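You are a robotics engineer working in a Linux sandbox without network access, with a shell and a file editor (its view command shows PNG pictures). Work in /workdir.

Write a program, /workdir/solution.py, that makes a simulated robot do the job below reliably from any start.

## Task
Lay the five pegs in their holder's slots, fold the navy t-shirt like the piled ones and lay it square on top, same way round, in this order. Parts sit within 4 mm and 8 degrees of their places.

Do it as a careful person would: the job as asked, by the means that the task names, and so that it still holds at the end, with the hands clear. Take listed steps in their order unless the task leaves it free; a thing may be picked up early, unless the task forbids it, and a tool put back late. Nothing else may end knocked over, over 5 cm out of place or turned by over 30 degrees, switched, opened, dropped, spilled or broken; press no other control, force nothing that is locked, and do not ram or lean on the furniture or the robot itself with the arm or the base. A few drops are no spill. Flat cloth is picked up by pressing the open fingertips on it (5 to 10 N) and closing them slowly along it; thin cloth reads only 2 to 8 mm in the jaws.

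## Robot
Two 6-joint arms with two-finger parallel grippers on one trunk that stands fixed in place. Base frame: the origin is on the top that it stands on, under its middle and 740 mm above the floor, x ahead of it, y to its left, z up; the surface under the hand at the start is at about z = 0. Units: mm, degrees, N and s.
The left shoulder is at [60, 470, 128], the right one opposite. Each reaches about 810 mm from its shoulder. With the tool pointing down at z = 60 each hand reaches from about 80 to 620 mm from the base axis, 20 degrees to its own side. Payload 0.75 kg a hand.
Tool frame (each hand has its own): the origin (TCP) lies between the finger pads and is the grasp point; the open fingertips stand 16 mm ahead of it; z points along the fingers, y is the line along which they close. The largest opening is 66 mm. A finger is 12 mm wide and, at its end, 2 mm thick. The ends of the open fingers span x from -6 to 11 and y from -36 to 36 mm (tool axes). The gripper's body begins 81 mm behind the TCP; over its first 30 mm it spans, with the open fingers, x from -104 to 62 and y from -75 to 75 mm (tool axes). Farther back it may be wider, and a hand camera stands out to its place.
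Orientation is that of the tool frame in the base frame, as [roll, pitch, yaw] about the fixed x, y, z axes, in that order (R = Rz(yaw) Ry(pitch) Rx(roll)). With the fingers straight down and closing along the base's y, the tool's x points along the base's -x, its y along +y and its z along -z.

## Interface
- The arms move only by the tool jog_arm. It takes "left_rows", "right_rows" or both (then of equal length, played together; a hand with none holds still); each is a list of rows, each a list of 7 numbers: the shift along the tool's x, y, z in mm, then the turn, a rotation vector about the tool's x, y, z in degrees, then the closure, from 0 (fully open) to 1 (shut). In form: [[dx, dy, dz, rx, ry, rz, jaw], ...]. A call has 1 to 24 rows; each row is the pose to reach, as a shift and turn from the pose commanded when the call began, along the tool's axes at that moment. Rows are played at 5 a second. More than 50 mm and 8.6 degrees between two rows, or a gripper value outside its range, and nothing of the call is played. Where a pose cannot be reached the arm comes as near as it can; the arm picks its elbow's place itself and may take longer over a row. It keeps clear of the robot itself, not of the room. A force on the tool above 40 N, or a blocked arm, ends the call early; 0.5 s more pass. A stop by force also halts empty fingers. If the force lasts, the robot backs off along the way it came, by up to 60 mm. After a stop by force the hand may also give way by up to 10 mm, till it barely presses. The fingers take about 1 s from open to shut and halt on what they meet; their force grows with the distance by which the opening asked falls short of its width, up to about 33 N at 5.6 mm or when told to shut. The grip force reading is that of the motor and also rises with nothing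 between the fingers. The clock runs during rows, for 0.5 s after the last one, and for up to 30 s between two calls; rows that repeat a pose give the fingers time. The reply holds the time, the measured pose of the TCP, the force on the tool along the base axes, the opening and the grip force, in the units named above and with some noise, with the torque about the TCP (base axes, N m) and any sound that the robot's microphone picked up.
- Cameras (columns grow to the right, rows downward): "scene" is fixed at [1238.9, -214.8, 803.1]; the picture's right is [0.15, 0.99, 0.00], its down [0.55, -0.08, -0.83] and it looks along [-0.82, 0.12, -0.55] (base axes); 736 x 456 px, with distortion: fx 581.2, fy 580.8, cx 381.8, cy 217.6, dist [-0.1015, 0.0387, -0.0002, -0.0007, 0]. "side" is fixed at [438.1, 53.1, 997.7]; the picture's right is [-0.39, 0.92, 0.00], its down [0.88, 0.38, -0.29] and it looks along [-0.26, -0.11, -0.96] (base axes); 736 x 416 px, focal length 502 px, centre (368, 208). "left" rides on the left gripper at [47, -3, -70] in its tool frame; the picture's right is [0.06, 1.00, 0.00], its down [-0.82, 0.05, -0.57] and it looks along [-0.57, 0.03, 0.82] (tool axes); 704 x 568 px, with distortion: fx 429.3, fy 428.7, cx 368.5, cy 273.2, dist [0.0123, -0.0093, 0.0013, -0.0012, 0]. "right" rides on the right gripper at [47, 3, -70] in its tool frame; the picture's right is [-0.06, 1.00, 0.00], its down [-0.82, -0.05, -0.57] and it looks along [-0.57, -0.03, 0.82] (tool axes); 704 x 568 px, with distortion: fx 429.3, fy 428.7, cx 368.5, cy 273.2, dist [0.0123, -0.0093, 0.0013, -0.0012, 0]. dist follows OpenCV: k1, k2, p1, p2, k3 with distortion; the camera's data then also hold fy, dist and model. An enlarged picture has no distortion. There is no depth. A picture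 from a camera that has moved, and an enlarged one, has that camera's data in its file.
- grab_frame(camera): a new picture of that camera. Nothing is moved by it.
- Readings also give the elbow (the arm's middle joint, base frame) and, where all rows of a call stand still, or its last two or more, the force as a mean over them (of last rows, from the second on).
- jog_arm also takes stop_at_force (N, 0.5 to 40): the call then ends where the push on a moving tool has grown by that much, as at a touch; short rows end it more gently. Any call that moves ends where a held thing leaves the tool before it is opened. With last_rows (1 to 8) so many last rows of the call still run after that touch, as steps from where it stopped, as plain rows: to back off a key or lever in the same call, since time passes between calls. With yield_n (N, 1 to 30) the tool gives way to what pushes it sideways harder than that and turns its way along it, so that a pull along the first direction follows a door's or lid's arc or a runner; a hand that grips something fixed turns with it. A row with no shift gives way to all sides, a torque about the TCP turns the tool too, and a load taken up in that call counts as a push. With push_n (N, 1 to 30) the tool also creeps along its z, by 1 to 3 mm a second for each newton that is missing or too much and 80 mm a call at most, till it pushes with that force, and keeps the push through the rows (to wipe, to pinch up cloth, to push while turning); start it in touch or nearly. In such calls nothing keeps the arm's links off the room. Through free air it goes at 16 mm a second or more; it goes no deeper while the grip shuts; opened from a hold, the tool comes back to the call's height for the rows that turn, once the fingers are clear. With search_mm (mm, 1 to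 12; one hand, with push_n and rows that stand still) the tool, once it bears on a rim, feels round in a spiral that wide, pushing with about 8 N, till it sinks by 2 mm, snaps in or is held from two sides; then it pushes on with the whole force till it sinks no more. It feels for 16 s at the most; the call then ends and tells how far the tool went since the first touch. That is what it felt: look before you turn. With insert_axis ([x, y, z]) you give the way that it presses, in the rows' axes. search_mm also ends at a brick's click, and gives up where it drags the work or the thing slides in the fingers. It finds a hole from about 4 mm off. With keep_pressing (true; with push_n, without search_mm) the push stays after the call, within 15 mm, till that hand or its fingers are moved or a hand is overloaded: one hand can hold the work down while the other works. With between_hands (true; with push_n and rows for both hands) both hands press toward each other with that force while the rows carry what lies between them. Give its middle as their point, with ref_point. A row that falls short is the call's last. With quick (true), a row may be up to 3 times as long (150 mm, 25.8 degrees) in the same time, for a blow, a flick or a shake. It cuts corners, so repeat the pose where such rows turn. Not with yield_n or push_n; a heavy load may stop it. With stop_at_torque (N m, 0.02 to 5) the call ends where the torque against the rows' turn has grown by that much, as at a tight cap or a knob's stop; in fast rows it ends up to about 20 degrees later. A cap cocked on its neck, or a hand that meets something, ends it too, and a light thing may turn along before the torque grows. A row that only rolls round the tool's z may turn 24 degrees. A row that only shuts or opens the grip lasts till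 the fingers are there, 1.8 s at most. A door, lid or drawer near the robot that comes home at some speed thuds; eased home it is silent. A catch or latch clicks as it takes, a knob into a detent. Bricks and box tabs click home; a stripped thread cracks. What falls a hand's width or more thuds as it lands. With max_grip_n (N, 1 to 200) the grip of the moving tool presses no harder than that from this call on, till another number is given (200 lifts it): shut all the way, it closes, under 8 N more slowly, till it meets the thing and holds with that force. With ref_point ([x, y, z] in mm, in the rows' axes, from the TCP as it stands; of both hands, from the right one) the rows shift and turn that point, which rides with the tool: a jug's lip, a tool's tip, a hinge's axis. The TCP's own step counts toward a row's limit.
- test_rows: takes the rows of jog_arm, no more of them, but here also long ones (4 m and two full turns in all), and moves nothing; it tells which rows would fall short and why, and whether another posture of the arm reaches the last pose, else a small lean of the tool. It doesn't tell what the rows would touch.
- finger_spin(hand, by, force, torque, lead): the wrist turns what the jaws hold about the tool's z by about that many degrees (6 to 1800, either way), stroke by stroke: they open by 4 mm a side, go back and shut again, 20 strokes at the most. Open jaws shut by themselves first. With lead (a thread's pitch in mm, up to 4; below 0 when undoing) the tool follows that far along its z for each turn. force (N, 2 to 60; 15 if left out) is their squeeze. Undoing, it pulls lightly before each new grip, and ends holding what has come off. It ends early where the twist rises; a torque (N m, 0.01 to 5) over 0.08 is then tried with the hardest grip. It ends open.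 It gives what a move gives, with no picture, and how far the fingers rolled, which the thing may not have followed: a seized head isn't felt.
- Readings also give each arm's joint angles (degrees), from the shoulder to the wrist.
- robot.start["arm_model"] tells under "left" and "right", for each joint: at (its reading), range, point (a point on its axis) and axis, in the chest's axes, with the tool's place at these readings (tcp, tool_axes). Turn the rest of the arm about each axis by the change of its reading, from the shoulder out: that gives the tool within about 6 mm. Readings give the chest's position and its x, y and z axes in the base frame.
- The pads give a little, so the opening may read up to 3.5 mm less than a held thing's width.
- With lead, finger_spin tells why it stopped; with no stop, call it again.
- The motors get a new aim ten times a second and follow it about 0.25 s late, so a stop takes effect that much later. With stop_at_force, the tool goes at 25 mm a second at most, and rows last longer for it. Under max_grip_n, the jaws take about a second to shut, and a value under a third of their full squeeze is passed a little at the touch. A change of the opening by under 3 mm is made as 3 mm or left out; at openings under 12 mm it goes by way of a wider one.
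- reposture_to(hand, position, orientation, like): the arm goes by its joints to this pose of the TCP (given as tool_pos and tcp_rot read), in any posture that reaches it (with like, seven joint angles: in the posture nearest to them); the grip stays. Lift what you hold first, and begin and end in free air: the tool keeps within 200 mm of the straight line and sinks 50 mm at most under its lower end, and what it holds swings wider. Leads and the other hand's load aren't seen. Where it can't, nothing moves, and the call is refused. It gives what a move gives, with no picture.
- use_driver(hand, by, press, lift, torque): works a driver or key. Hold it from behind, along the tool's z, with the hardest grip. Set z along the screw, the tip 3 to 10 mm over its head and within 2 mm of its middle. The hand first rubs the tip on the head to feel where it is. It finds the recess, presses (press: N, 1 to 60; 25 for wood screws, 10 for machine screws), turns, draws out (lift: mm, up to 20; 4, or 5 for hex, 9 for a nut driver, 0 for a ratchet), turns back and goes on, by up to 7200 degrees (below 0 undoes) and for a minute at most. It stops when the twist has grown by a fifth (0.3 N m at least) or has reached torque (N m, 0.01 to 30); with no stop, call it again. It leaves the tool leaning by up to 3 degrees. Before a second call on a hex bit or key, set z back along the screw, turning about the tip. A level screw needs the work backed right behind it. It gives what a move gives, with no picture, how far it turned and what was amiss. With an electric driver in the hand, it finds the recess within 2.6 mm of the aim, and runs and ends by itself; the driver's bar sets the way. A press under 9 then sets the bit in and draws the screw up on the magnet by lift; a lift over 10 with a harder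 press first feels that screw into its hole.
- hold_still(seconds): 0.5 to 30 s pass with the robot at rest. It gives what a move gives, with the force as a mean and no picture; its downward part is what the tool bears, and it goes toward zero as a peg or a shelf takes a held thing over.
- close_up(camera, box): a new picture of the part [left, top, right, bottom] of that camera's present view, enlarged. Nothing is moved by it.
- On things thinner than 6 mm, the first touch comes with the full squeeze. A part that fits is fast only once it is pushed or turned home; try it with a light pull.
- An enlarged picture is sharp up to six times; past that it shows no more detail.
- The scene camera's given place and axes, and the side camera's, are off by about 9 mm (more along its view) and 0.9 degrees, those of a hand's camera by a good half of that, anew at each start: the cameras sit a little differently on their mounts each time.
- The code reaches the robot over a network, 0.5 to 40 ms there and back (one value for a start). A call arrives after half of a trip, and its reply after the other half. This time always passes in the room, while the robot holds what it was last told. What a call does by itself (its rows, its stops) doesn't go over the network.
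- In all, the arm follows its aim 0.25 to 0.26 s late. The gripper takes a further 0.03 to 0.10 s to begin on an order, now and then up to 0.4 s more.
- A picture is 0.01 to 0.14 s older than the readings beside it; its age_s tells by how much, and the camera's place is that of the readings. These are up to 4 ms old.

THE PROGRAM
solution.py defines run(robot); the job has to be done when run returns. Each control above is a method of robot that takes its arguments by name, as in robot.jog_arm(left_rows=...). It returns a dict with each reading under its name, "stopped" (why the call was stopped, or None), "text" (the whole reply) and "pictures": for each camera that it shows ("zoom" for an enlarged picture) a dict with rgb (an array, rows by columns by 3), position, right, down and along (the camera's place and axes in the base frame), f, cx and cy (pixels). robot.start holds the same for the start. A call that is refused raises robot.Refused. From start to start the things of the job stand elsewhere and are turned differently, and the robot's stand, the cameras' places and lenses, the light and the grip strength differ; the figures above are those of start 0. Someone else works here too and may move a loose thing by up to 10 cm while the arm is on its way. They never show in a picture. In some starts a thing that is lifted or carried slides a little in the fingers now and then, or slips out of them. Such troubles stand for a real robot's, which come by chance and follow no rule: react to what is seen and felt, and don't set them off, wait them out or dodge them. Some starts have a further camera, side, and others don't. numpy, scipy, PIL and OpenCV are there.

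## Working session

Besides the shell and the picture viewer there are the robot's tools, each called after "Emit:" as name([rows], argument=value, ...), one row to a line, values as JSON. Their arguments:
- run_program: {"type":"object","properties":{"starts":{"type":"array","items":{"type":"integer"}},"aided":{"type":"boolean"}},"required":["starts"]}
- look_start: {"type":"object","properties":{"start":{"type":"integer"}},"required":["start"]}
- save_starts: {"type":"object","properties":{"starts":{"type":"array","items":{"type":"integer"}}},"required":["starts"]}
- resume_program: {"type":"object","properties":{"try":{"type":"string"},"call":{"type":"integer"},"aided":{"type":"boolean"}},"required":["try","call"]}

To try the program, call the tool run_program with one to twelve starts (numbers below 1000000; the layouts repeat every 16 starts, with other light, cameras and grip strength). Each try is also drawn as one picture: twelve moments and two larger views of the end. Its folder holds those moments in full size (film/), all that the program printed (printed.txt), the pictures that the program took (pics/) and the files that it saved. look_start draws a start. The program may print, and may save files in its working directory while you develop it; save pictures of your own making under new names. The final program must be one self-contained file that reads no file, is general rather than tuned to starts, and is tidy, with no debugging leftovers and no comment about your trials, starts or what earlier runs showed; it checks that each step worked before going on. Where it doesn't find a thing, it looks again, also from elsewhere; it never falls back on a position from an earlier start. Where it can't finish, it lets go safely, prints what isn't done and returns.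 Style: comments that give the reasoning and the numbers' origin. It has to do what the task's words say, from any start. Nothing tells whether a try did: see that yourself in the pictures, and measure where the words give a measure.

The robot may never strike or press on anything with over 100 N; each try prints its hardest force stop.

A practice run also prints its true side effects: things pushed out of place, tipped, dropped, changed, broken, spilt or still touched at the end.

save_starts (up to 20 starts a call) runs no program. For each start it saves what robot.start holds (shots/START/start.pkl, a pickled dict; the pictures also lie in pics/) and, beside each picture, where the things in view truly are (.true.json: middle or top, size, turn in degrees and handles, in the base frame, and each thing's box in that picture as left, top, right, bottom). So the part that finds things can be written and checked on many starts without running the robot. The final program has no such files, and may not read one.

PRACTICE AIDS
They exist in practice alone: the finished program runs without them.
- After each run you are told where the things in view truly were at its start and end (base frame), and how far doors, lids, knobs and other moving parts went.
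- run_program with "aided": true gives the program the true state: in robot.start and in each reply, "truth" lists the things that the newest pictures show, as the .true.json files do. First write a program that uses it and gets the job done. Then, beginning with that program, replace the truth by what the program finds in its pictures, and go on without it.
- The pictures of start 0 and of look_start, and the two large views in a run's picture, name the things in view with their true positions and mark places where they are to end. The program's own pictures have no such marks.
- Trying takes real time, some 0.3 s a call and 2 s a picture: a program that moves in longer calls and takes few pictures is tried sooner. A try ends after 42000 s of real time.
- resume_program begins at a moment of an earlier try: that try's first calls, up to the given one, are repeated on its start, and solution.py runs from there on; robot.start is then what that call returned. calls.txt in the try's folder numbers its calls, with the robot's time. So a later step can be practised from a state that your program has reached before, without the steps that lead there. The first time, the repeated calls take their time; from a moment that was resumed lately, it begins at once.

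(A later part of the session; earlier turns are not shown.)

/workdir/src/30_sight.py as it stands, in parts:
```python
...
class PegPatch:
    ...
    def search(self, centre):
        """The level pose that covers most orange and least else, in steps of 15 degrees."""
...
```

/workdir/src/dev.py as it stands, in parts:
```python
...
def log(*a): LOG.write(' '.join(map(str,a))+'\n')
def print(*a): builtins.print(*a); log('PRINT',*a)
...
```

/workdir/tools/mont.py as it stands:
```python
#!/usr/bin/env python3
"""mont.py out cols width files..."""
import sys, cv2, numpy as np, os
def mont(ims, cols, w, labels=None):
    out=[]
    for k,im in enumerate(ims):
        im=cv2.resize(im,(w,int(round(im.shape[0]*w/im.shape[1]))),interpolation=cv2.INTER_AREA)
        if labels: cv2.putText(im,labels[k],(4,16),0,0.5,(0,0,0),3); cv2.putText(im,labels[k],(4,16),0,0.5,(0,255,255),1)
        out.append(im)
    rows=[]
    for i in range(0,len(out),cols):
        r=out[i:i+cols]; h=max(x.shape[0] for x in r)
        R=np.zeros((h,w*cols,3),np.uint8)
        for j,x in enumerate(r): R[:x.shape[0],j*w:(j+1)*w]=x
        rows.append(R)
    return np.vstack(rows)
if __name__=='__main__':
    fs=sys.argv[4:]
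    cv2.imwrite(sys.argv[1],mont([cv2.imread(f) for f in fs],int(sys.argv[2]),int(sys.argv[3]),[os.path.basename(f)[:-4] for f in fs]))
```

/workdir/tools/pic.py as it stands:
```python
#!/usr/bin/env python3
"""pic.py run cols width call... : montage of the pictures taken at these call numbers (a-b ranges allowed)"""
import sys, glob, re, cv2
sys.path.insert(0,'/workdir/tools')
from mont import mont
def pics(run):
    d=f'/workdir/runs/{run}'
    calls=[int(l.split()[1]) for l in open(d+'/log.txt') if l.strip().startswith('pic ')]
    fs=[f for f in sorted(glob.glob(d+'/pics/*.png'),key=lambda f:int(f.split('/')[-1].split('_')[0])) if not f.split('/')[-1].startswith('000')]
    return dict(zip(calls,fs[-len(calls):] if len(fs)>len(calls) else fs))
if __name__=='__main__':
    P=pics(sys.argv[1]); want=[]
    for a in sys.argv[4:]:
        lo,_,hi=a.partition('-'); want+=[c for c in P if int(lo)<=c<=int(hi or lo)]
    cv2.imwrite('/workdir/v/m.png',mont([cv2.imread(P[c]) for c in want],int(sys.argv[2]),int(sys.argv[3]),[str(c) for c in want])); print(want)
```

```bash
cd /workdir
for s in 23 24; do echo == $s; awk '/^LAID/{f=1;n=0} f&&n<22{print;n++} /DRAWN|PRINT/{f=0}' runs/066_start$s/log.txt | sed 's/array//g' | cut -c1-170 | head -46; done; ls runs/066_start23/chart* | tr '\n' ' ' | sed 's/runs.066_start23.//g'; echo; ls runs/066_start24/chart* | tr '\n' ' '| sed 's/runs.066_start24.//g'
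```

```text
== 23
LAID TRUE [[92, -150, 2], [81, 167, 7], [376, 256, 8], [378, -254, 1]] [445, 2, 2] 0.72 top 34.0
    t=430.8 w=2430 #274 n=11 l tip=[434.6  90.9  12.4] miss=[-0.4 -0.1 -3.6] F=[ 0.4 -0.8  1. ] w=36.6
    t=430.8 w=2430 #274 n=11 r tip=[425.3 -91.   16.1] miss=[ 0.3 -0.   0.1] F=[1.3 0.7 0.9] w=36.0
    t=431.5 w=2438 #275 n=1 l tip=[435.9  90.2   4. ] miss=[ 0.9 -0.8 -3. ] F=[ 0.6 -0.5  2.6] w=36.6
    t=431.5 w=2438 #275 n=1 r tip=[425.4 -90.4   7.1] miss=[0.4 0.6 0.1] F=[0.6 0.8 0.9] w=36.0
    t=433.2 w=2467 #276 n=4 l tip=[439.5  87.3   3.7] miss=[ 4.5 -3.7 -3.3] F=[-0.9 -0.1  5.1] w=15.8
    t=433.2 w=2467 #276 n=4 r tip=[428.6 -88.7   4.5] miss=[ 3.6  2.3 -2.5] F=[-0.2 -1.1  5.2] w=16.2
    t=434.1 w=2486 #277 n=2 l tip=[440.6  87.    5.4] miss=[ 1.2 -0.3  1.7] F=[-2.8  1.6  0.3] w=2.3
    t=434.1 w=2486 #277 n=2 r tip=[427.  -87.8   6.5] miss=[-1.6  0.9  2. ] F=[-3.5 -2.6 -0.2] w=0.0
  pinch [('left', 2.3, ([440.6,  87. ,   5.4]), ([ 5.6, -4. ]), 30), ('right', 0.0, ([427. , -87.8,   6.5]), ([2. , 3.2]), 30)]
    t=435.2 w=2501 #278 n=3 r tip=[427.6 -88.3   9.3] miss=[-1.   0.4 -1.2] F=[-0.3  0.7 -3. ] w=41.9
    t=436.3 w=2514 #279 n=3 r tip=[425.7 -89.6  18.9] miss=[0.7 1.4 2.9] F=[0.2 0.9 2.3] w=41.9
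    t=437.0 w=2523 #280 n=1 r tip=[425.7 -90.   10.4] miss=[0.7 1.  3.4] F=[0.9 0.7 1.8] w=41.9
    t=439.3 w=2556 #281 n=5 r tip=[429.7 -86.8   4.4] miss=[ 4.7  4.2 -2.6] F=[-0.2  0.5  4.8] w=16.2
    t=440.2 w=2569 #282 n=2 r tip=[429.  -88.3   5.2] miss=[-0.7 -1.5  0.8] F=[-3.  -1.2  0.2] w=0.0
  pinch [('right', 0.0, ([429. , -88.3,   5.2]), ([4. , 2.7]), 30)]
    t=441.4 w=2587 #283 n=3 r tip=[428.6 -88.3   7.4] miss=[-1.1 -1.5 -3. ] F=[-1.1 -0.1 -3.4] w=48.2
    t=442.6 w=2600 #284 n=3 r tip=[424.6 -90.9  16.8] miss=[-0.4  0.1  0.8] F=[1.8 1.4 1.4] w=48.2
    t=443.3 w=2610 #285 n=1 r tip=[426.3 -90.5  10.3] miss=[1.3 0.5 3.3] F=[-0.6 -0.8  1.4] w=48.2
    t=446.6 w=2653 #286 n=6 r tip=[430.  -87.6   4.6] miss=[ 5.   3.4 -2.4] F=[-1.7 -0.5  7. ] w=14.2
    t=448.0 w=2670 #287 n=2 r tip=[428.2 -88.4   4.3] miss=[-1.8 -0.7 -0.3] F=[-3.6 -2.3  0.5] w=0.0
  pinch [('right', 0.0, ([428.2, -88.4,   4.3]), ([3.2, 2.6]), 30)]
LAID TRUE [[84, -169, 2], [78, 168, 2], [361, 263, 10], [373, -251, 4]] [435, 13, 2] 0.72 top 36.0
    t=608.1 w=4538 #379 n=12 l tip=[430.2  91.6  13.2] miss=[-0.8  0.6 -2.8] F=[ 0.1 -0.2  1.2] w=36.0
    t=608.1 w=4538 #379 n=12 r tip=[419.9 -90.8  18.3] miss=[0.9 0.2 2.3] F=[1.1 0.5 1.2] w=36.0
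    t=608.8 w=4545 #380 n=1 l tip=[430.4  91.8   4.1] miss=[-0.6  0.8 -2.9] F=[ 0.  -0.8  1.6] w=36.0
    t=608.8 w=4545 #380 n=1 r tip=[420.4 -90.2   8.8] miss=[1.4 0.8 1.8] F=[0.9 1.2 0.8] w=36.0
    t=615.1 w=4642 #381 n=4 l tip=[434.7  88.    3.3] miss=[ 3.7 -3.  -3.7] F=[-2.8  0.9  8.2] w=16.2
    t=615.1 w=4642 #381 n=4 r tip=[423.3 -86.2   4.3] miss=[ 4.3  4.8 -2.7] F=[-2.  -2.6  8.3] w=16.2
    t=616.0 w=4658 #382 n=2 l tip=[435.2  87.1   4.3] miss=[ 0.6 -0.8  0.9] F=[-3.   1.   1.3] w=2.0
    t=616.0 w=4658 #382 n=2 r tip=[422.4 -87.2   4.7] miss=[-0.9 -0.9  0.4] F=[-3.8 -1.7  0.9] w=0.0
  pinch [('left', 2.0, ([435.2,  87.1,   4.3]), ([ 4.2, -3.9]), 30), ('right', 0.0, ([422.4, -87.2,   4.7]), ([3.4, 3.8]), 30)]
    t=617.1 w=4673 #383 n=3 r tip=[423.1 -88.4   5.9] miss=[-0.2 -2.2 -4.5] F=[ 0.  -0.5 -2.7] w=42.2
    t=618.3 w=4687 #384 n=3 r tip=[419.9 -90.4  17.1] miss=[0.9 0.6 1.1] F=[0.5 0.1 1.3] w=42.2
    t=619.0 w=4696 #385 n=1 r tip=[421.  -91.2   8.2] miss=[ 2.  -0.2  1.2] F=[1.4 1.3 1.2] w=42.2
    t=620.9 w=4716 #386 n=5 r tip=[422.5 -89.6   4.4] miss=[ 3.5  1.4 -2.6] F=[-1.5 -0.4  4.8] w=15.8
    t=621.8 w=4728 #387 n=2 r tip=[422.3 -88.9   6.7] miss=[-0.1  0.7  2.3] F=[-2.7 -1.8 -1. ] w=0.0
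  pinch [('right', 0.0, ([422.3, -88.9,   6.7]), ([3.3, 2.1]), 30)]
    t=622.9 w=4740 #388 n=3 r tip=[423.5 -89.9   8.8] miss=[ 1.  -0.3 -1.6] F=[-0.6 -1.1 -3.3] w=48.2
    t=624.0 w=4751 #389 n=3 r tip=[422.8 -90.   21.2] miss=[3.8 1.  5.2] F=[1.1 0.5 0.6] w=48.2
    t=624.7 w=4758 #390 n=1 r tip=[422.7 -89.9  11. ] miss=[3.7 1.1 4. ] F=[0.6 1.1 1.5] w=48.2
    t=631.8 w=4844 #391 n=6 r tip=[425.9 -84.8   4.3] miss=[ 6.9  6.2 -2.7] F=[-0.1 -0.3  8.8] w=14.5
    t=632.7 w=4858 #392 n=2 r tip=[425.3 -85.4   5.6] miss=[-0.6 -0.7  1.3] F=[-3.1 -1.1 -0.4] w=2.3
  pinch [('right', 2.3, ([425.3, -85.4,   5.6]), ([6.3, 5.6]), 30)]
LAID TRUE [[85, -176, 2], [84, 159, 7], [354, 267, 3], [360, -263, 9]] [442, 1, 2] 0.72 top 28.0
    t=1031.2 w=7565 #621 n=11 l tip=[431.7  90.9  12. ] miss=[ 0.7 -0.1 -4. ] F=[ 1.  -0.1  2.5] w=36.0
== 24
LAID TRUE [[85, -153, 12], [99, 164, 3], [373, 243, 4], [365, -269, 6]] [445, -8, 2] 0.73 top 29.0
    t=633.2 w=3404 #411 n=11 l tip=[434.9  93.2  11.6] miss=[-0.1  2.2 -4.4] F=[ 0.5 -0.2  1.6] w=36.1
    t=633.2 w=3404 #411 n=11 r tip=[436.5 -91.7  17.2] miss=[ 1.5 -0.7  1.2] F=[1.4 1.6 1.8] w=36.1
    t=633.9 w=3410 #412 n=1 l tip=[436.5  91.8   4.4] miss=[ 1.5  0.8 -2.6] F=[-2.2  2.   2.2] w=36.1
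    t=633.9 w=3410 #412 n=1 r tip=[437.2 -91.6   7.5] miss=[ 2.2 -0.6  0.5] F=[0.9 0.5 1.4] w=36.1
    t=635.7 w=3429 #413 n=4 l tip=[437.8  89.5   3.6] miss=[ 2.8 -1.5 -3.4] F=[-2.8  2.9  6.9] w=14.8
    t=635.7 w=3429 #413 n=4 r tip=[440.  -89.6   4.5] miss=[ 5.   1.4 -2.5] F=[-0.1  0.1  3.8] w=16.4
    t=636.6 w=3442 #414 n=2 l tip=[438.5  90.3   4.5] miss=[0.7 0.8 0.8] F=[-2.8  1.7 -0.2] w=1.8
    t=636.6 w=3442 #414 n=2 r tip=[439.2 -88.6   7.3] miss=[-0.8  1.   2.8] F=[-1.3 -0.2  0.3] w=0.0
  pinch [('left', 1.8, ([438.5,  90.3,   4.5]), ([ 3.5, -0.7]), 30), ('right', 0.0, ([439.2, -88.6,   7.3]), ([4.2, 2.4]), 30)]
    t=637.8 w=3454 #415 n=3 r tip=[439.8 -88.   11.7] miss=[-0.1  1.6  1.2] F=[-0.4 -1.  -3.2] w=42.1
    t=638.9 w=3466 #416 n=3 r tip=[436.5 -91.3  22.5] miss=[ 1.5 -0.3  6.5] F=[0.6 0.4 1.7] w=42.1
    t=639.7 w=3475 #417 n=1 r tip=[437.2 -90.8  13.4] miss=[2.2 0.2 6.4] F=[ 0.9 -0.1  1.5] w=42.1
    t=641.9 w=3500 #418 n=5 r tip=[439.7 -88.2   5.6] miss=[ 4.7  2.8 -1.4] F=[1.  0.9 1.4] w=16.1
    t=642.8 w=3515 #419 n=2 r tip=[442.2 -87.9  10.6] miss=[2.5 0.3 4.9] F=[-2.4 -1.5 -0.1] w=0.0
  pinch [('right', 0.0, ([442.2, -87.9,  10.6]), ([7.2, 3.1]), 30)]
    t=644.0 w=3533 #420 n=3 r tip=[441.4 -88.   13.9] miss=[1.7 0.2 2.2] F=[-0.1 -0.2 -2.5] w=47.8
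    t=645.1 w=3548 #421 n=3 r tip=[437.3 -90.   22.4] miss=[2.3 1.  6.4] F=[1.1 0.4 1.9] w=47.8
    t=645.9 w=3558 #422 n=1 r tip=[437.7 -90.   13.5] miss=[2.7 1.  6.5] F=[ 1.3 -0.9  2.1] w=47.8
    t=648.4 w=3608 #423 n=6 r tip=[441.6 -88.1   4.7] miss=[ 6.6  2.9 -2.3] F=[0.5 1.  2.6] w=16.1
    t=649.4 w=3630 #424 n=2 r tip=[441.1 -85.8  11.5] miss=[-0.6  2.3  6.8] F=[-3.9 -2.7  0.1] w=0.0
  pinch [('right', 0.0, ([441.1, -85.8,  11.5]), ([6.1, 5.2]), 30)]
LAID TRUE [[78, -177, 2], [99, 152, 3], [364, 254, 2], [369, -254, 3]] [446, 0, 2] 0.73 top 29.0
    t=806.4 w=5564 #510 n=12 l tip=[434.   93.1  14.5] miss=[-3.   2.1 -1.5] F=[ 0.8 -0.5  1.8] w=35.9
    t=806.4 w=5564 #510 n=12 r tip=[421.  -89.6  16. ] miss=[0.  1.4 0. ] F=[0.2 0.4 1.7] w=35.6
    t=807.1 w=5569 #511 n=1 l tip=[436.4  92.5   5.9] miss=[-0.6  1.5 -1.1] F=[-1.3  1.5  0.4] w=35.9
    t=807.1 w=5569 #511 n=1 r tip=[421.1 -89.2   6.6] miss=[ 0.1  1.8 -0.4] F=[1.1 0.7 2.1] w=35.6
    t=808.9 w=5583 #512 n=4 l tip=[439.1  89.3   3.6] miss=[ 2.1 -1.7 -3.4] F=[-0.3  0.1  6. ] w=16.1
    t=808.9 w=5583 #512 n=4 r tip=[425.2 -86.    5.5] miss=[ 4.2  5.  -1.5] F=[-0.4 -0.5  7.1] w=15.6
    t=809.8 w=5591 #513 n=2 l tip=[439.9  89.    5.8] miss=[ 0.8 -0.3  2.2] F=[-0.4  0.9  0.3] w=2.1
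    t=809.8 w=5591 #513 n=2 r tip=[424.7 -86.2   7.2] miss=[-0.5 -0.2  1.7] F=[-2.4 -1.9 -0.1] w=2.1
  pinch [('left', 2.1, ([439.9,  89. ,   5.8]), ([ 2.9, -2. ]), 30), ('right', 2.1, ([424.7, -86.2,   7.2]), ([3.7, 4.8]), 30)]
  cuffs 360.2352941176471 dict_values([([439.9,  89. ]), ([424.7, -86.2])]) 576.0
    t=812.8 w=5615 #514 n=11 l tip=[576.   90.6  15.8] miss=[-0.  -1.4 -0.2] F=[ 2.6 -1.5  1.2] w=2.1
    t=812.8 w=5615 #514 n=11 r tip=[576.4 -90.   17.5] miss=[ 0.4 -0.8  1.5] F=[1.  0.4 0.6] w=2.1
    t=814.9 w=5627 #515 n=6 l tip=[574.9  92.4  85.5] miss=[-1.1  0.4 -0.5] F=[-0.4  0.3 -2.6] w=43.9
    t=814.9 w=5627 #515 n=6 r tip=[577.3 -88.8  85.7] miss=[ 1.3  0.5 -0.3] F=[8.2 5.5 0.5] w=43.7
    t=818.0 w=5636 #516 n=13 l tip=[334.8 228.3 359.9] miss=[-0.2  3.3 -0.1] F=[-1.8  2.7 -4.1] w=64.0
    t=818.0 w=5636 #516 n=13 r tip=[ 337.2 -225.1  355.4] miss=[ 2.2 -0.1 -4.6] F=[ 1.3  1.2 -0.4] w=63.7
    pic 517 left
    pic 518 right
    pic 519 scene
DRAWN TRUE [[160, -200, 2], [155, 133, 11], [513, 252, 4], [550, -247, 2]] [593, 6, -44] 0.92 top 24.0
chart_183_01.jpg chart_188_02.jpg chart_192_03.jpg chart_199_04.jpg chart_203_05.jpg chart_211_06.jpg chart_216_07.jpg chart_224_08.jpg chart_226_09.jpg chart_230_10.jpg chart_238_11.jpg chart_243_12.jpg chart_251_13.jpg chart_253_14.jpg chart_255_15.jpg chart_259_16.jpg chart_267_17.jpg chart_273_18.jpg chart_297_19.jpg chart_310_20.jpg chart_317_21.jpg chart_321_22.jpg chart_329_23.jpg chart_331_24.jpg chart_335_25.jpg chart_343_26.jpg chart_348_27.jpg chart_356_28.jpg chart_358_29.jpg chart_360_30.jpg chart_364_31.jpg chart_372_32.jpg chart_378_33.jpg chart_398_34.jpg chart_406_35.jpg chart_430_36.jpg chart_448_37.jpg chart_458_38.jpg chart_461_39.jpg chart_468_40.jpg chart_474_41.jpg chart_478_42.jpg chart_494_43.jpg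 chart_504_44.jpg chart_511_45.jpg chart_514_46.jpg chart_525_47.jpg chart_529_48.jpg chart_536_49.jpg chart_538_50.jpg chart_540_51.jpg chart_546_52.jpg chart_549_53.jpg chart_552_54.jpg chart_561_55.jpg chart_565_56.jpg chart_573_57.jpg chart_575_58.jpg chart_579_59.jpg chart_587_60.jpg chart_592_61.jpg chart_600_62.jpg chart_602_63.jpg chart_606_64.jpg chart_614_65.jpg chart_620_66.jpg chart_644_67.jpg chart_650_68.jpg chart_657_69.jpg chart_661_70.jpg chart_670_71.jpg chart_674_72.jpg chart_682_73.jpg chart_684_74.jpg chart_688_75.jpg chart_691_76.jpg chart_699_77.jpg chart_704_78.jpg chart_712_79.jpg chart_714_80.jpg chart_716_81.jpg chart_720_82.jpg chart_723_83.jpg chart_731_84.jpg chart_737_85.jpg chart_747_86.jpg chart_755_87.jpg chart_779_88.jpg chart_797_89.jpg chart_807_90.jpg chart_810_91.jpg chart_816_92.jpg chart_823_93.jpg chart_827_94.jpg chart_843_95.jpg chart_847_96.jpg chart_854_97.jpg chart_860_98.jpg 
chart_221_01.jpg chart_232_02.jpg chart_236_03.jpg chart_243_04.jpg chart_247_05.jpg chart_255_06.jpg chart_257_07.jpg chart_266_08.jpg chart_272_09.jpg chart_290_10.jpg chart_308_11.jpg chart_326_12.jpg chart_344_13.jpg chart_351_14.jpg chart_355_15.jpg chart_363_16.jpg chart_365_17.jpg chart_369_18.jpg chart_377_19.jpg chart_382_20.jpg chart_390_21.jpg chart_392_22.jpg chart_396_23.jpg chart_404_24.jpg chart_410_25.jpg chart_434_26.jpg chart_440_27.jpg chart_447_28.jpg chart_451_29.jpg chart_454_30.jpg chart_462_31.jpg chart_464_32.jpg chart_468_33.jpg chart_476_34.jpg chart_481_35.jpg chart_489_36.jpg chart_491_37.jpg chart_495_38.jpg chart_503_39.jpg chart_509_40.jpg chart_519_41.jpg chart_527_42.jpg chart_551_43.jpg chart_569_44.jpg chart_579_45.jpg chart_582_46.jpg chart_590_47.jpg chart_596_48.jpg chart_598_49.jpg chart_600_50.jpg chart_602_51.jpg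 chart_604_52.jpg chart_606_53.jpg chart_608_54.jpg chart_610_55.jpg chart_612_56.jpg chart_614_57.jpg chart_622_58.jpg chart_628_59.jpg chart_635_60.jpg chart_637_61.jpg chart_639_62.jpg chart_641_63.jpg chart_643_64.jpg chart_645_65.jpg chart_647_66.jpg chart_649_67.jpg chart_651_68.jpg chart_653_69.jpg chart_655_70.jpg chart_657_71.jpg chart_666_72.jpg chart_672_73.jpg chart_679_74.jpg chart_681_75.jpg chart_683_76.jpg chart_685_77.jpg chart_687_78.jpg chart_689_79.jpg chart_691_80.jpg chart_693_81.jpg chart_695_82.jpg chart_697_83.jpg chart_699_84.jpg chart_701_85.jpg chart_710_86.jpg chart_716_87.jpg chart_723_88.jpg chart_725_89.jpg chart_727_90.jpg chart_729_91.jpg chart_731_92.jpg chart_733_93.jpg chart_735_94.jpg chart_737_95.jpg chart_739_96.jpg chart_741_97.jpg chart_743_98.jpg chart_745_99.jpg chart_754_100.jpg chart_757_101.jpg chart_759_102.jpg chart_761_103.jpg chart_763_104.jpg chart_765_105.jpg chart_767_106.jpg chart_769_107.jpg chart_771_108.jpg chart_773_109.jpg chart_775_110.jpg 
```

```bash
cd /workdir && R=runs/066_start2; python3 tools/crop.py 3 520 250 600 -300 300 ${R}3/chart_273_18.jpg ${R}3/chart_297_19.jpg ${R}3/chart_378_33.jpg ${R}4/chart_410_25.jpg ${R}4/chart_434_26.jpg ${R}4/chart_509_40.jpg; cat tools/crop.py; grep -h -E "^  pinch.*, 30\)" runs/06[1246]*/log.txt | sed 's/array//g' | cut -c1-170 | grep -E "\(\[4[0-9][0-9]" 
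```

```text
#!/usr/bin/env python3
"""crop.py cols width x0 x1 y0 y1 charts... : crops of chart jpgs (mm)"""
import sys,cv2,os
sys.path.insert(0,'/workdir/tools')
from mont import mont
cols,w,x0,x1,y0,y1=map(int,sys.argv[1:7]); fs=sys.argv[7:]
ims=[cv2.resize(cv2.imread(f)[(x0-30)//2:(x1-30)//2,(y0+640)//2:(y1+640)//2],None,fx=3,fy=3,interpolation=cv2.INTER_CUBIC) for f in fs]
cv2.imwrite('/workdir/v/m.png',mont(ims,cols,w,[f.split('/')[-2][:3]+f.split('/')[-2][9:]+' '+os.path.basename(f)[6:-4] for f in fs]))
  pinch [('left', 2.2, ([411.9,  86. ,  10.8]), ([ 4.9, -5. ]), 30), ('right', 2.4, ([413.8, -81.2,   9.5]), ([4.8, 9.8]), 30)]
  pinch [('left', 4.3, ([411.8,  88.6,   8.2]), ([ 2.8, -2.4]), 30), ('right', 2.2, ([409.8, -87.4,   7.2]), ([2.8, 3.6]), 30)]
  pinch [('left', 2.2, ([442.9,  89.6,   5.9]), ([ 5.9, -1.4]), 30), ('right', 0.0, ([436.3, -90.4,   5.4]), ([3.3, 0.6]), 30)]
  pinch [('right', 3.2, ([438.4, -88.9,   5.1]), ([5.4, 2.1]), 30)]
  pinch [('left', 2.4, ([447.1,  89. ,   6.1]), ([ 4.1, -2. ]), 30), ('right', 0.0, ([443.5, -87.1,   8.5]), ([4.5, 3.9]), 30)]
  pinch [('right', 3.0, ([447.1, -86.6,   7.1]), ([8.1, 4.4]), 30)]
  pinch [('left', 4.0, ([440.8,  88.7,   7.1]), ([ 3.8, -2.3]), 30), ('right', 0.0, ([434.6, -88.2,   9.1]), ([5.6, 2.8]), 30)]
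  pinch [('right', 0.0, ([436.4, -87.2,   7.1]), ([7.4, 3.8]), 30)]
  pinch [('right', 3.2, ([435.3, -87.3,   6.2]), ([6.3, 3.7]), 30)]
  pinch [('left', 2.3, ([440.6,  87. ,   5.4]), ([ 5.6, -4. ]), 30), ('right', 0.0, ([427. , -87.8,   6.5]), ([2. , 3.2]), 30)]
  pinch [('right', 0.0, ([429. , -88.3,   5.2]), ([4. , 2.7]), 30)]
  pinch [('right', 0.0, ([428.2, -88.4,   4.3]), ([3.2, 2.6]), 30)]
  pinch [('left', 2.0, ([435.2,  87.1,   4.3]), ([ 4.2, -3.9]), 30), ('right', 0.0, ([422.4, -87.2,   4.7]), ([3.4, 3.8]), 30)]
  pinch [('right', 0.0, ([422.3, -88.9,   6.7]), ([3.3, 2.1]), 30)]
  pinch [('right', 2.3, ([425.3, -85.4,   5.6]), ([6.3, 5.6]), 30)]
  pinch [('left', 3.0, ([437.3,  87.8,   4.9]), ([ 6.3, -3.2]), 30), ('right', 0.0, ([435.1, -87.8,   7.6]), ([4.1, 3.2]), 30)]
  pinch [('right', 0.0, ([435.8, -87.6,   9.5]), ([4.8, 3.4]), 30)]
  pinch [('right', 0.0, ([435.6, -87.4,  13.2]), ([4.6, 3.6]), 30)]
  pinch [('left', 1.7, ([446.3,  87.7,   7.8]), ([ 7.3, -3.3]), 30), ('right', 1.7, ([431. , -90. ,   7.2]), ([4., 1.]), 30)]
  pinch [('left', 1.8, ([438.5,  90.3,   4.5]), ([ 3.5, -0.7]), 30), ('right', 0.0, ([439.2, -88.6,   7.3]), ([4.2, 2.4]), 30)]
  pinch [('right', 0.0, ([442.2, -87.9,  10.6]), ([7.2, 3.1]), 30)]
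  pinch [('right', 0.0, ([441.1, -85.8,  11.5]), ([6.1, 5.2]), 30)]
  pinch [('left', 2.1, ([439.9,  89. ,   5.8]), ([ 2.9, -2. ]), 30), ('right', 2.1, ([424.7, -86.2,   7.2]), ([3.7, 4.8]), 30)]
  pinch [('left', 3.0, ([411.1,  86.7,  10.5]), ([ 6.1, -4.3]), 30), ('right', 1.6, ([408.6, -88.7,  10.6]), ([5.6, 2.3]), 30)]
  pinch [('left', 3.5, ([445.7,  91.5,   6.4]), ([4.7, 0.5]), 30), ('right', 2.6, ([448.3, -87. ,   9.8]), ([5.3, 4. ]), 30)]
```

View /workdir/v/m.png

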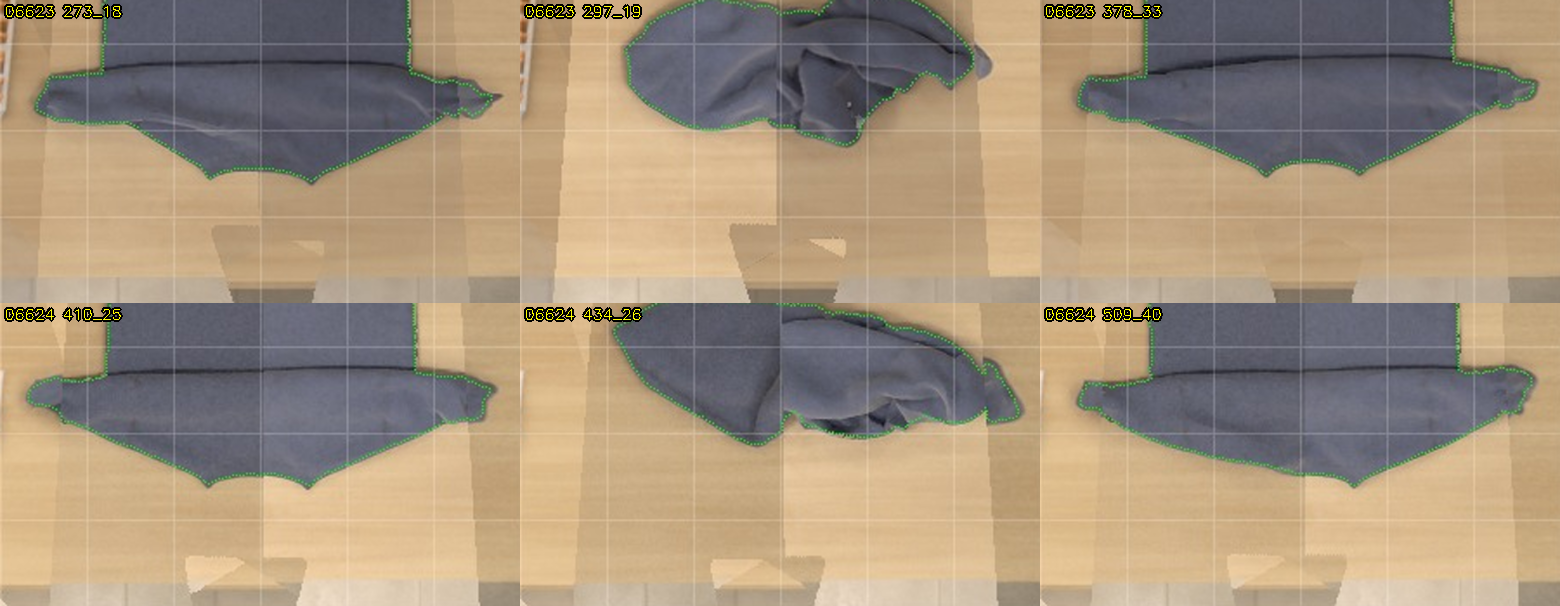

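```bash
cd /workdir && cat > tools/pinches.py <<'EOF'
import sys,re,glob,collections
S=collections.defaultdict(list)
for d in sys.argv[1:]:
  for f in sorted(glob.glob(f'/workdir/runs/{d}*/log.txt')):
    L=open(f).read().split('\n'); kind='?'; seen=set()
    for i,l in enumerate(L):
        for key,k in (('  corner','corner'),('LAID','shoulder'),('  hem corner','hem'),('DONE sides','half'),('DONE fetch','stack')):
            if key in l: kind=k; seen=set()
        if l.startswith('  cuffs dict'): kind='cuff'; seen=set()
        if l.startswith('  pinch'):
            for h,w in re.findall(r"\('(left|right)', ([\d.]+)",l):
                rows=[m for m in L[max(0,i-8):i] if f' {h[0]} tip=' in m][-3:]
                g=[re.search(r't=([\d.]+).*tip=\[([^\]]*)\].*F=\[([^\]]*)\]',m) for m in rows]
                z=[float(m[2].split()[2]) for m in g]; F=float(g[1][3].split()[2]); dt=float(g[1][1])-float(g[0][1])
                S[kind,h,'again' if h in seen else 'first'].append((float(w),z,F,dt)); seen.add(h)
for k in sorted(S):
    v=S[k]; print(k,len(v),'empty',sum(w<.8 for w,*_ in v),'thin',sum(.8<=w<1.8 for w,*_ in v),' '.join(f'{w:.1f}' for w,*_ in v[:40]))
for k in sorted(S):
    if k[0]=='shoulder':
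        for w,z,F,dt in S[k]: print(k,w,z,F,round(dt,1))
EOF
python3 tools/pinches.py 057 062 064 065 066
```

```text
('?', 'right', 'first') 2 empty 0 thin 0 4.8 6.8
('corner', 'left', 'first') 65 empty 0 thin 0 4.3 4.3 3.1 3.4 5.4 3.2 4.0 5.0 4.3 4.7 4.7 4.0 4.3 4.3 5.0 4.3 3.2 4.0 4.3 3.2 5.8 4.0 6.3 6.6 4.5 5.4 4.5 5.1 5.8 4.3 4.3 4.0 4.5 3.8 5.2 4.5 1.8 4.4 4.5 4.8
('corner', 'right', 'again') 10 empty 7 thin 1 4.6 0.0 0.0 0.0 0.0 0.0 0.0 0.0 0.8 4.3
('corner', 'right', 'first') 68 empty 5 thin 1 1.0 5.3 4.3 2.9 5.3 4.1 1.8 5.4 3.6 4.0 5.0 3.6 3.2 4.0 4.0 5.4 2.5 4.0 4.3 4.0 4.0 4.7 3.6 4.8 3.6 5.1 3.3 4.0 5.4 4.0 2.1 6.6 3.8 4.5 8.0 7.0 5.3 6.5 7.0 3.6
('cuff', 'left', 'first') 11 empty 0 thin 1 2.6 2.2 3.2 2.7 2.5 3.5 2.3 2.6 2.6 2.9 1.6
('cuff', 'right', 'first') 11 empty 0 thin 0 2.6 2.9 4.3 3.3 2.2 1.8 2.3 2.6 2.6 2.3 2.6
('half', 'left', 'first') 11 empty 0 thin 1 5.5 3.2 4.0 1.5 5.0 2.8 5.0 5.0 2.6 3.3 4.2
('half', 'right', 'first') 11 empty 0 thin 0 1.9 2.9 6.8 2.7 5.0 3.8 3.0 5.0 3.1 8.4 2.2
('hem', 'left', 'first') 11 empty 0 thin 0 3.1 3.2 2.2 2.7 2.5 2.8 2.3 4.0 2.3 2.2 3.8
('hem', 'right', 'again') 1 empty 0 thin 0 2.5
('hem', 'right', 'first') 11 empty 1 thin 1 1.9 0.0 2.2 1.5 2.5 2.8 2.3 2.0 2.9 2.6 1.9
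('shoulder', 'left', 'first') 18 empty 0 thin 1 2.2 2.9 2.2 5.0 2.2 4.3 2.2 2.4 4.0 4.2 2.3 2.0 3.0 1.7 1.8 2.1 3.0 3.5
('shoulder', 'right', 'again') 12 empty 8 thin 0 3.2 3.0 0.0 3.2 0.0 0.0 0.0 2.3 0.0 0.0 0.0 0.0
('shoulder', 'right', 'first') 18 empty 7 thin 2 1.9 2.4 2.5 4.0 3.2 2.2 0.0 0.0 0.0 4.9 0.0 0.0 0.0 1.7 0.0 2.1 1.6 2.6
('stack', 'left', 'first') 9 empty 0 thin 0 6.0 6.8 7.6 6.8 5.9 6.9 8.2 7.2 7.4
('stack', 'right', 'first') 9 empty 0 thin 0 7.7 7.6 7.2 7.6 6.6 5.9 6.9 6.3 7.0
('shoulder', 'left', 'first') 2.2 [10.2, 8.2, 10.7] 4.5 2.2
('shoulder', 'left', 'first') 2.9 [6.9, 6.2, 6.8] 8.4 6.4
('shoulder', 'left', 'first') 2.2 [6.6, 6.1, 7.1] 8.9 6.5
('shoulder', 'left', 'first') 5.0 [5.9, 4.9, 7.0] 7.8 11.0
('shoulder', 'left', 'first') 2.2 [4.9, 4.7, 5.3] 7.7 3.2
('shoulder', 'left', 'first') 4.3 [8.4, 7.5, 8.2] 8.0 1.9
('shoulder', 'left', 'first') 2.2 [6.3, 5.5, 5.9] 6.6 2.1
('shoulder', 'left', 'first') 2.4 [5.3, 5.1, 6.1] 4.6 1.8
('shoulder', 'left', 'first') 4.0 [6.8, 6.2, 7.1] 5.8 1.9
('shoulder', 'left', 'first') 4.2 [9.2, 8.6, 9.4] 8.4 2.5
('shoulder', 'left', 'first') 2.3 [4.0, 3.7, 5.4] 5.1 1.7
('shoulder', 'left', 'first') 2.0 [4.1, 3.3, 4.3] 8.2 6.3
('shoulder', 'left', 'first') 3.0 [4.2, 3.8, 4.9] 5.6 2.2
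('shoulder', 'left', 'first') 1.7 [5.1, 4.1, 7.8] 2.8 1.7
('shoulder', 'left', 'first') 1.8 [4.4, 3.6, 4.5] 6.9 1.8
('shoulder', 'left', 'first') 2.1 [5.9, 3.6, 5.8] 6.0 1.8
('shoulder', 'left', 'first') 3.0 [9.4, 9.4, 10.5] 7.1 2.7
('shoulder', 'left', 'first') 3.5 [7.2, 5.1, 6.4] 5.9 1.7
('shoulder', 'right', 'again') 3.2 [5.2, 4.9, 5.1] 9.4 2.1
('shoulder', 'right', 'again') 3.0 [9.9, 5.9, 7.1] 7.4 6.7
('shoulder', 'right', 'again') 0.0 [8.6, 6.0, 7.1] 7.7 2.8
('shoulder', 'right', 'again') 3.2 [6.4, 5.6, 6.2] 7.9 2.8
('shoulder', 'right', 'again') 0.0 [10.4, 4.4, 5.2] 4.8 2.3
('shoulder', 'right', 'again') 0.0 [10.3, 4.6, 4.3] 7.0 3.3
('shoulder', 'right', 'again') 0.0 [8.2, 4.4, 6.7] 4.8 1.9
('shoulder', 'right', 'again') 2.3 [11.0, 4.3, 5.6] 8.8 7.1
('shoulder', 'right', 'again') 0.0 [11.9, 5.4, 9.5] 2.4 2.1
('shoulder', 'right', 'again') 0.0 [13.9, 9.3, 13.2] 1.5 1.9
('shoulder', 'right', 'again') 0.0 [13.4, 5.6, 10.6] 1.4 2.2
('shoulder', 'right', 'again') 0.0 [13.5, 4.7, 11.5] 2.6 2.5
('shoulder', 'right', 'first') 1.9 [9.6, 7.2, 9.1] 4.2 2.2
('shoulder', 'right', 'first') 2.4 [7.2, 6.5, 7.5] 6.9 6.4
('shoulder', 'right', 'first') 2.5 [6.5, 5.5, 7.9] 7.9 6.5
('shoulder', 'right', 'first') 4.0 [6.0, 4.7, 5.7] 8.2 11.0
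('shoulder', 'right', 'first') 3.2 [6.1, 4.6, 7.7] 6.3 3.2
('shoulder', 'right', 'first') 2.2 [7.4, 6.4, 7.2] 8.2 1.9
('shoulder', 'right', 'first') 0.0 [5.0, 4.9, 5.4] 6.8 2.1
('shoulder', 'right', 'first') 0.0 [5.9, 5.6, 8.5] 6.0 1.8
('shoulder', 'right', 'first') 0.0 [6.2, 5.9, 9.1] 5.7 1.9
('shoulder', 'right', 'first') 4.9 [10.5, 11.2, 13.9] 8.7 2.5
('shoulder', 'right', 'first') 0.0 [7.1, 4.5, 6.5] 5.2 1.7
('shoulder', 'right', 'first') 0.0 [8.8, 4.3, 4.7] 8.3 6.3
('shoulder', 'right', 'first') 0.0 [8.2, 4.5, 7.6] 3.8 2.2
('shoulder', 'right', 'first') 1.7 [7.4, 4.6, 7.2] 4.7 1.7
('shoulder', 'right', 'first') 0.0 [7.5, 4.5, 7.3] 3.8 1.8
('shoulder', 'right', 'first') 2.1 [6.6, 5.5, 7.2] 7.1 1.8
('shoulder', 'right', 'first') 1.6 [10.2, 9.9, 10.6] 7.9 2.7
('shoulder', 'right', 'first') 2.6 [6.2, 6.0, 9.8] 4.5 1.7
```

```bash
cd /workdir && grep -E "^  pinch.*'right', (0\.|1\.[0-7])" runs/0{57,62,64,65,66}*/log.txt | sed 's/array//g; s/runs.//; s/.log.txt//' | grep -v ", 30)\]" | cut -c1-200; grep -h -E "  cuffs [0-9]|^table|^DRAWN" runs/066*/log.txt | sed 's/array//g' | cut -c1-160
```

```text
057_start14:  pinch [('right', 1.0, ([324.4, 134.7,  12. ]), ([0.4, 6.7]), 24)]
062_start12:  pinch [('right', 0.0, ([ 100.4, -163.8,    5.2]), ([-4.6,  1.7]), 24)]
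064_start16:  pinch [('right', 1.5, ([  96.4, -168.8,    4. ]), ([-3.4,  0.7]), 24)]
066_start24:  pinch [('right', 0.0, ([349.5,  18.3,  16.6]), ([5.5, 4.3]), 24)]
066_start24:  pinch [('right', 0.0, ([350.2,  21.4,  23.1]), ([6.2, 7.4]), 24)]
066_start24:  pinch [('right', 0.0, ([348.7,  20.3,  15.5]), ([4.7, 6.3]), 24)]
066_start24:  pinch [('right', 0.0, ([346.2,  18.4,  23.1]), ([2.2, 6.4]), 24)]
066_start24:  pinch [('right', 0.0, ([348.9,  18.5,  16.9]), ([4.9, 6.5]), 24)]
066_start24:  pinch [('right', 0.0, ([347.1,  17.1,  21.4]), ([3.1, 5.1]), 24)]
066_start24:  pinch [('right', 0.0, ([349.9,  19.4,  23.1]), ([5.9, 7.4]), 24)]
066_start24:  pinch [('right', 0.0, ([349.1,  19.2,  14.3]), ([5.1, 7.2]), 24)]
066_start24:  pinch [('right', 0.0, ([348.7,  17.6,  23.3]), ([4.7, 5.6]), 24)]
066_start24:  pinch [('right', 0.0, ([348.2,  19.1,  23. ]), ([4.2, 7.1]), 24)]
066_start24:  pinch [('right', 0.0, ([348.5,  19.8,  20.8]), ([4.5, 7.8]), 24)]
066_start24:  pinch [('right', 0.8, ([350.4,  20. ,   4.3]), ([6.4, 8. ]), 24)]
066_start25:  pinch [('right', 0.3, ([387.1, 161.9,  15.8]), ([1.1, 7.9]), 36)]
table 566.0 -520.0
  cuffs 361.73333333333335 dict_values([([436.8,  87.2]), ([425.3, -85.4])]) 576.0
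DRAWN TRUE [[155, -192, 2], [144, 153, 2], [504, 263, 6], [538, -244, 8]] [584, 15, -37] 0.93 top 20.0
  cuffs 363.42857142857144 dict_values([([446.3,  87.7]), ([431., -90.])]) 576.0
DRAWN TRUE [[145, -175, 7], [143, 163, 2], [515, 266, 3], [531, -233, 6]] [584, 9, -32] 0.93 top 25.0
table 566.0 -518.0
  cuffs 360.2352941176471 dict_values([([439.9,  89. ]), ([424.7, -86.2])]) 576.0
DRAWN TRUE [[160, -200, 2], [155, 133, 11], [513, 252, 4], [550, -247, 2]] [593, 6, -44] 0.92 top 24.0
table 570.0 -524.0
  cuffs 372.0 dict_values([([411.1,  86.7]), ([408.6, -88.7])]) 571.6296140838285
DRAWN TRUE [[173, -156, 8], [193, 172, 12], [540, 237, 1], [542, -248, 5]] [585, -9, -68] 0.84 top 22.0
table 558.0 -518.0
  cuffs 365.46666666666664 dict_values([([445.7,  91.5]), ([448.3, -87. ])]) 568.0
DRAWN TRUE [[136, -187, 2], [131, 162, 12], [510, 258, 3], [518, -257, 2]] [588, -3, -29] 0.95 top 16.0
```

```bash
cd /workdir && grep -h "^STACK" runs/0{57,62,64,66}*/log.txt | sed 's/TRUE \[\[.*top/top/' | cut -c1-420; cat tools/t_bulge.py; cat tools/stack.py
```

```text
STACK [-11.2  -4.9   3.2  -6.8] [14.3 -1.8] 8.903849774444097 top 80.0 TRUE (342,267,-2) (334,278,-5) BOX {'corners': [[103.0, -100.0], [108.0, 95.0], [-115.0, 107.0], [-100.0, -110.0]], 'own_corners': [[-106.0, -66.0], [-84.0, 78.0], [-52.0, -12.0], [-45.0, 10.0]], 'centre': [3.0, -2.0], 'neck': [-122.0, 4.0]}
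STACK [ 0.9 -6.6  7.   3. ] [6.1 9.6] 16.453390655764252 top 79.0 TRUE (319,282,-2) (313,302,-4) BOX {'corners': [[102.0, -95.0], [114.0, 99.0], [-102.0, 115.0], [-108.0, -96.0]], 'own_corners': [[-114.0, -54.0], [-85.0, 69.0], [-38.0, -13.0], [-33.0, 39.0]], 'centre': [8.0, 7.0], 'neck': [-113.0, 2.0]}
STACK [-0.7  1.7  5.3  3.7] [6. 2.] 13.210224574173708 top 79.0 TRUE (346,295,-8) (337,310,-9) BOX {'corners': [[103.0, -103.0], [115.0, 91.0], [-98.0, 117.0], [-106.0, -102.0]], 'own_corners': [[-109.0, -47.0], [-92.0, 58.0], [-44.0, -26.0], [-46.0, 19.0]], 'centre': [5.0, 1.0], 'neck': [-116.0, 6.0]}
STACK [-2.4 -3.9  7.9  5.3] [10.3  9.2] 7.123762742651039 top 82.0 TRUE (355,293,-13) (347,304,-14) BOX {'corners': [[92.0, -100.0], [117.0, 85.0], [-94.0, 118.0], [-114.0, -104.0]], 'own_corners': [[-109.0, -108.0], [-94.0, 65.0], [-42.0, -17.0], [-59.0, 8.0]], 'centre': [-3.0, 3.0], 'neck': [-116.0, 29.0]}
STACK [ -2.4 -29.9  15.6   6.6] [18.  36.6] 15.716648346666602 top 82.0 TRUE (298,250,10) (294,258,8) BOX {'corners': [[-75.0, -132.0], [111.0, -100.0], [116.0, 96.0], [-101.0, 119.0]], 'own_corners': [[-68.0, -130.0], [-87.0, 93.0], [-35.0, -27.0], [10.0, 20.0]], 'centre': [13.0, 4.0], 'neck': [-117.0, 8.0]}
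STACK [ 7.3 -3.3 26.3 -0.9] [19.   2.5] 7.911630925918828 top 88.0 TRUE (342,272,-7) (338,299,-7) BOX {'corners': [[114.0, -91.0], [124.0, 103.0], [-87.0, 114.0], [-96.0, -88.0]], 'own_corners': [[-85.0, -54.0], [-84.0, 71.0], [5.0, -19.0], [-26.0, 24.0]], 'centre': [20.0, 7.0], 'neck': [-106.0, 23.0]}
STACK [ 7.2 -2.3 12.9  1.2] [5.8 3.5] 7.331045825591815 top 83.0 TRUE (346,280,-10) (337,296,-9) BOX {'corners': [[106.0, -102.0], [116.0, 89.0], [-99.0, 99.0], [-99.0, -111.0]], 'own_corners': [[-110.0, -80.0], [-100.0, 73.0], [-10.0, -24.0], [-42.0, 26.0]], 'centre': [8.0, -2.0], 'neck': [-111.0, 6.0]}
STACK [-7.5 -5.5  9.4 11.9] [16.9 17.4] 10.039157638814359 top 82.0 TRUE (319,299,-8) (313,312,-10) BOX {'corners': [[92.0, -106.0], [112.0, 95.0], [-92.0, 123.0], [-118.0, -96.0]], 'own_corners': [[-118.0, -96.0], [-87.0, 75.0], [-33.0, -21.0], [-53.0, 25.0]], 'centre': [1.0, 4.0], 'neck': [-121.0, 24.0]}
STACK [-11.3  -9.    2.7  11.2] [14.  20.2] 8.495178098649575 top 78.0 TRUE (345,268,-5) (341,292,-5) BOX {'corners': [[99.0, -97.0], [108.0, 98.0], [-100.0, 137.0], [-117.0, -97.0]], 'own_corners': [[-111.0, -75.0], [-100.0, 93.0], [-46.0, -2.0], [-43.0, 44.0]], 'centre': [0.0, 10.0], 'neck': [-124.0, 15.0]}
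exec(open('/workdir/tools/lib.py').read())
from pic import pics
ims=[]
for r in sys.argv[1:]:
    L=open(f'/workdir/runs/{r}/log.txt').read().split('\n'); P=pics(r)
    i=[k for k,l in enumerate(L) if l.startswith('STACK')][-1]; cs=[int(x.split()[1]) for x in L[:i] if x.startswith('    pic')][-2:]
    st=sorted(glob.glob(f'/workdir/runs/{r}/stack*.pkl'))[-1]; R=Run(r,os.path.basename(st)[:-4]); pose=pickle.load(open(st,'rb'))['more']['pile']['pose']
    V=[R.view(P[c]) for c in cs]; ch=Chart(V,62); e=within(pose,ch.edge(ch.shirt,ch.known)); print(r,[float(round(bulge(e,w),1)) for w in (0,90,-90)],e.min(0),e.max(0))
    g=np.stack(np.meshgrid(np.arange(-160,160,.5),np.arange(-160,160,.5),indexing='ij'),-1)
    im=V[0].sample(V[0].rgb[...,::-1],carry(pose,at_height(g,62))).clip(0,255); im=(255*(im/255)**.6).astype('u1').copy()
    for p in e: cv2.circle(im,(int(2*p[1]+320),int(2*p[0]+320)),1,(0,255,0),-1)
    cv2.polylines(im,[(PILE_OUTLINE[:,::-1]*2+320).astype(np.int32)],True,(255,255,255),1); ims.append(im)
cv2.imwrite('/workdir/v/m.png',mont(ims,min(4,len(ims)),640 if len(ims)<4 else 480,sys.argv[1:]))
#!/usr/bin/env python3
"""stack.py runs... : the views of the finished stack"""
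import sys,cv2
sys.path.insert(0,'/workdir/tools')
from mont import mont
from pic import pics
ims=[];lab=[]
for r in sys.argv[1:]:
    L=open(f'/workdir/runs/{r}/log.txt').read().split('\n'); P=pics(r)
    for i,l in enumerate(L):
        if l.startswith('STACK'):
            b=[int(x.split()[1]) for x in L[:i] if x.startswith('    pic')][-2:]; a=[int(x.split()[1]) for x in L[i:] if x.startswith('    pic')][1:2]
            for c in b+a: ims.append(cv2.imread(P[c])); lab.append(f'{r} {c}')
cv2.imwrite('/workdir/v/m.png',mont(ims,3,640,lab))
```

```bash
cd /workdir && python3 tools/t_bulge.py 066_start23 066_start25 066_start26; cp v/m.png v/a.png; python3 tools/stack.py 066_start23 066_start25
```

```text
066_start23 [7.3, 5.8, 2.9] [-123.8 -109.3] [125.9 108.2]
066_start25 [4.1, 10.0, 4.0] [-138.5 -112.5] [122.4 118.9]
066_start26 [5.4, 5.8, 8.5] [-142.3 -116. ] [115.7 118.2]
```

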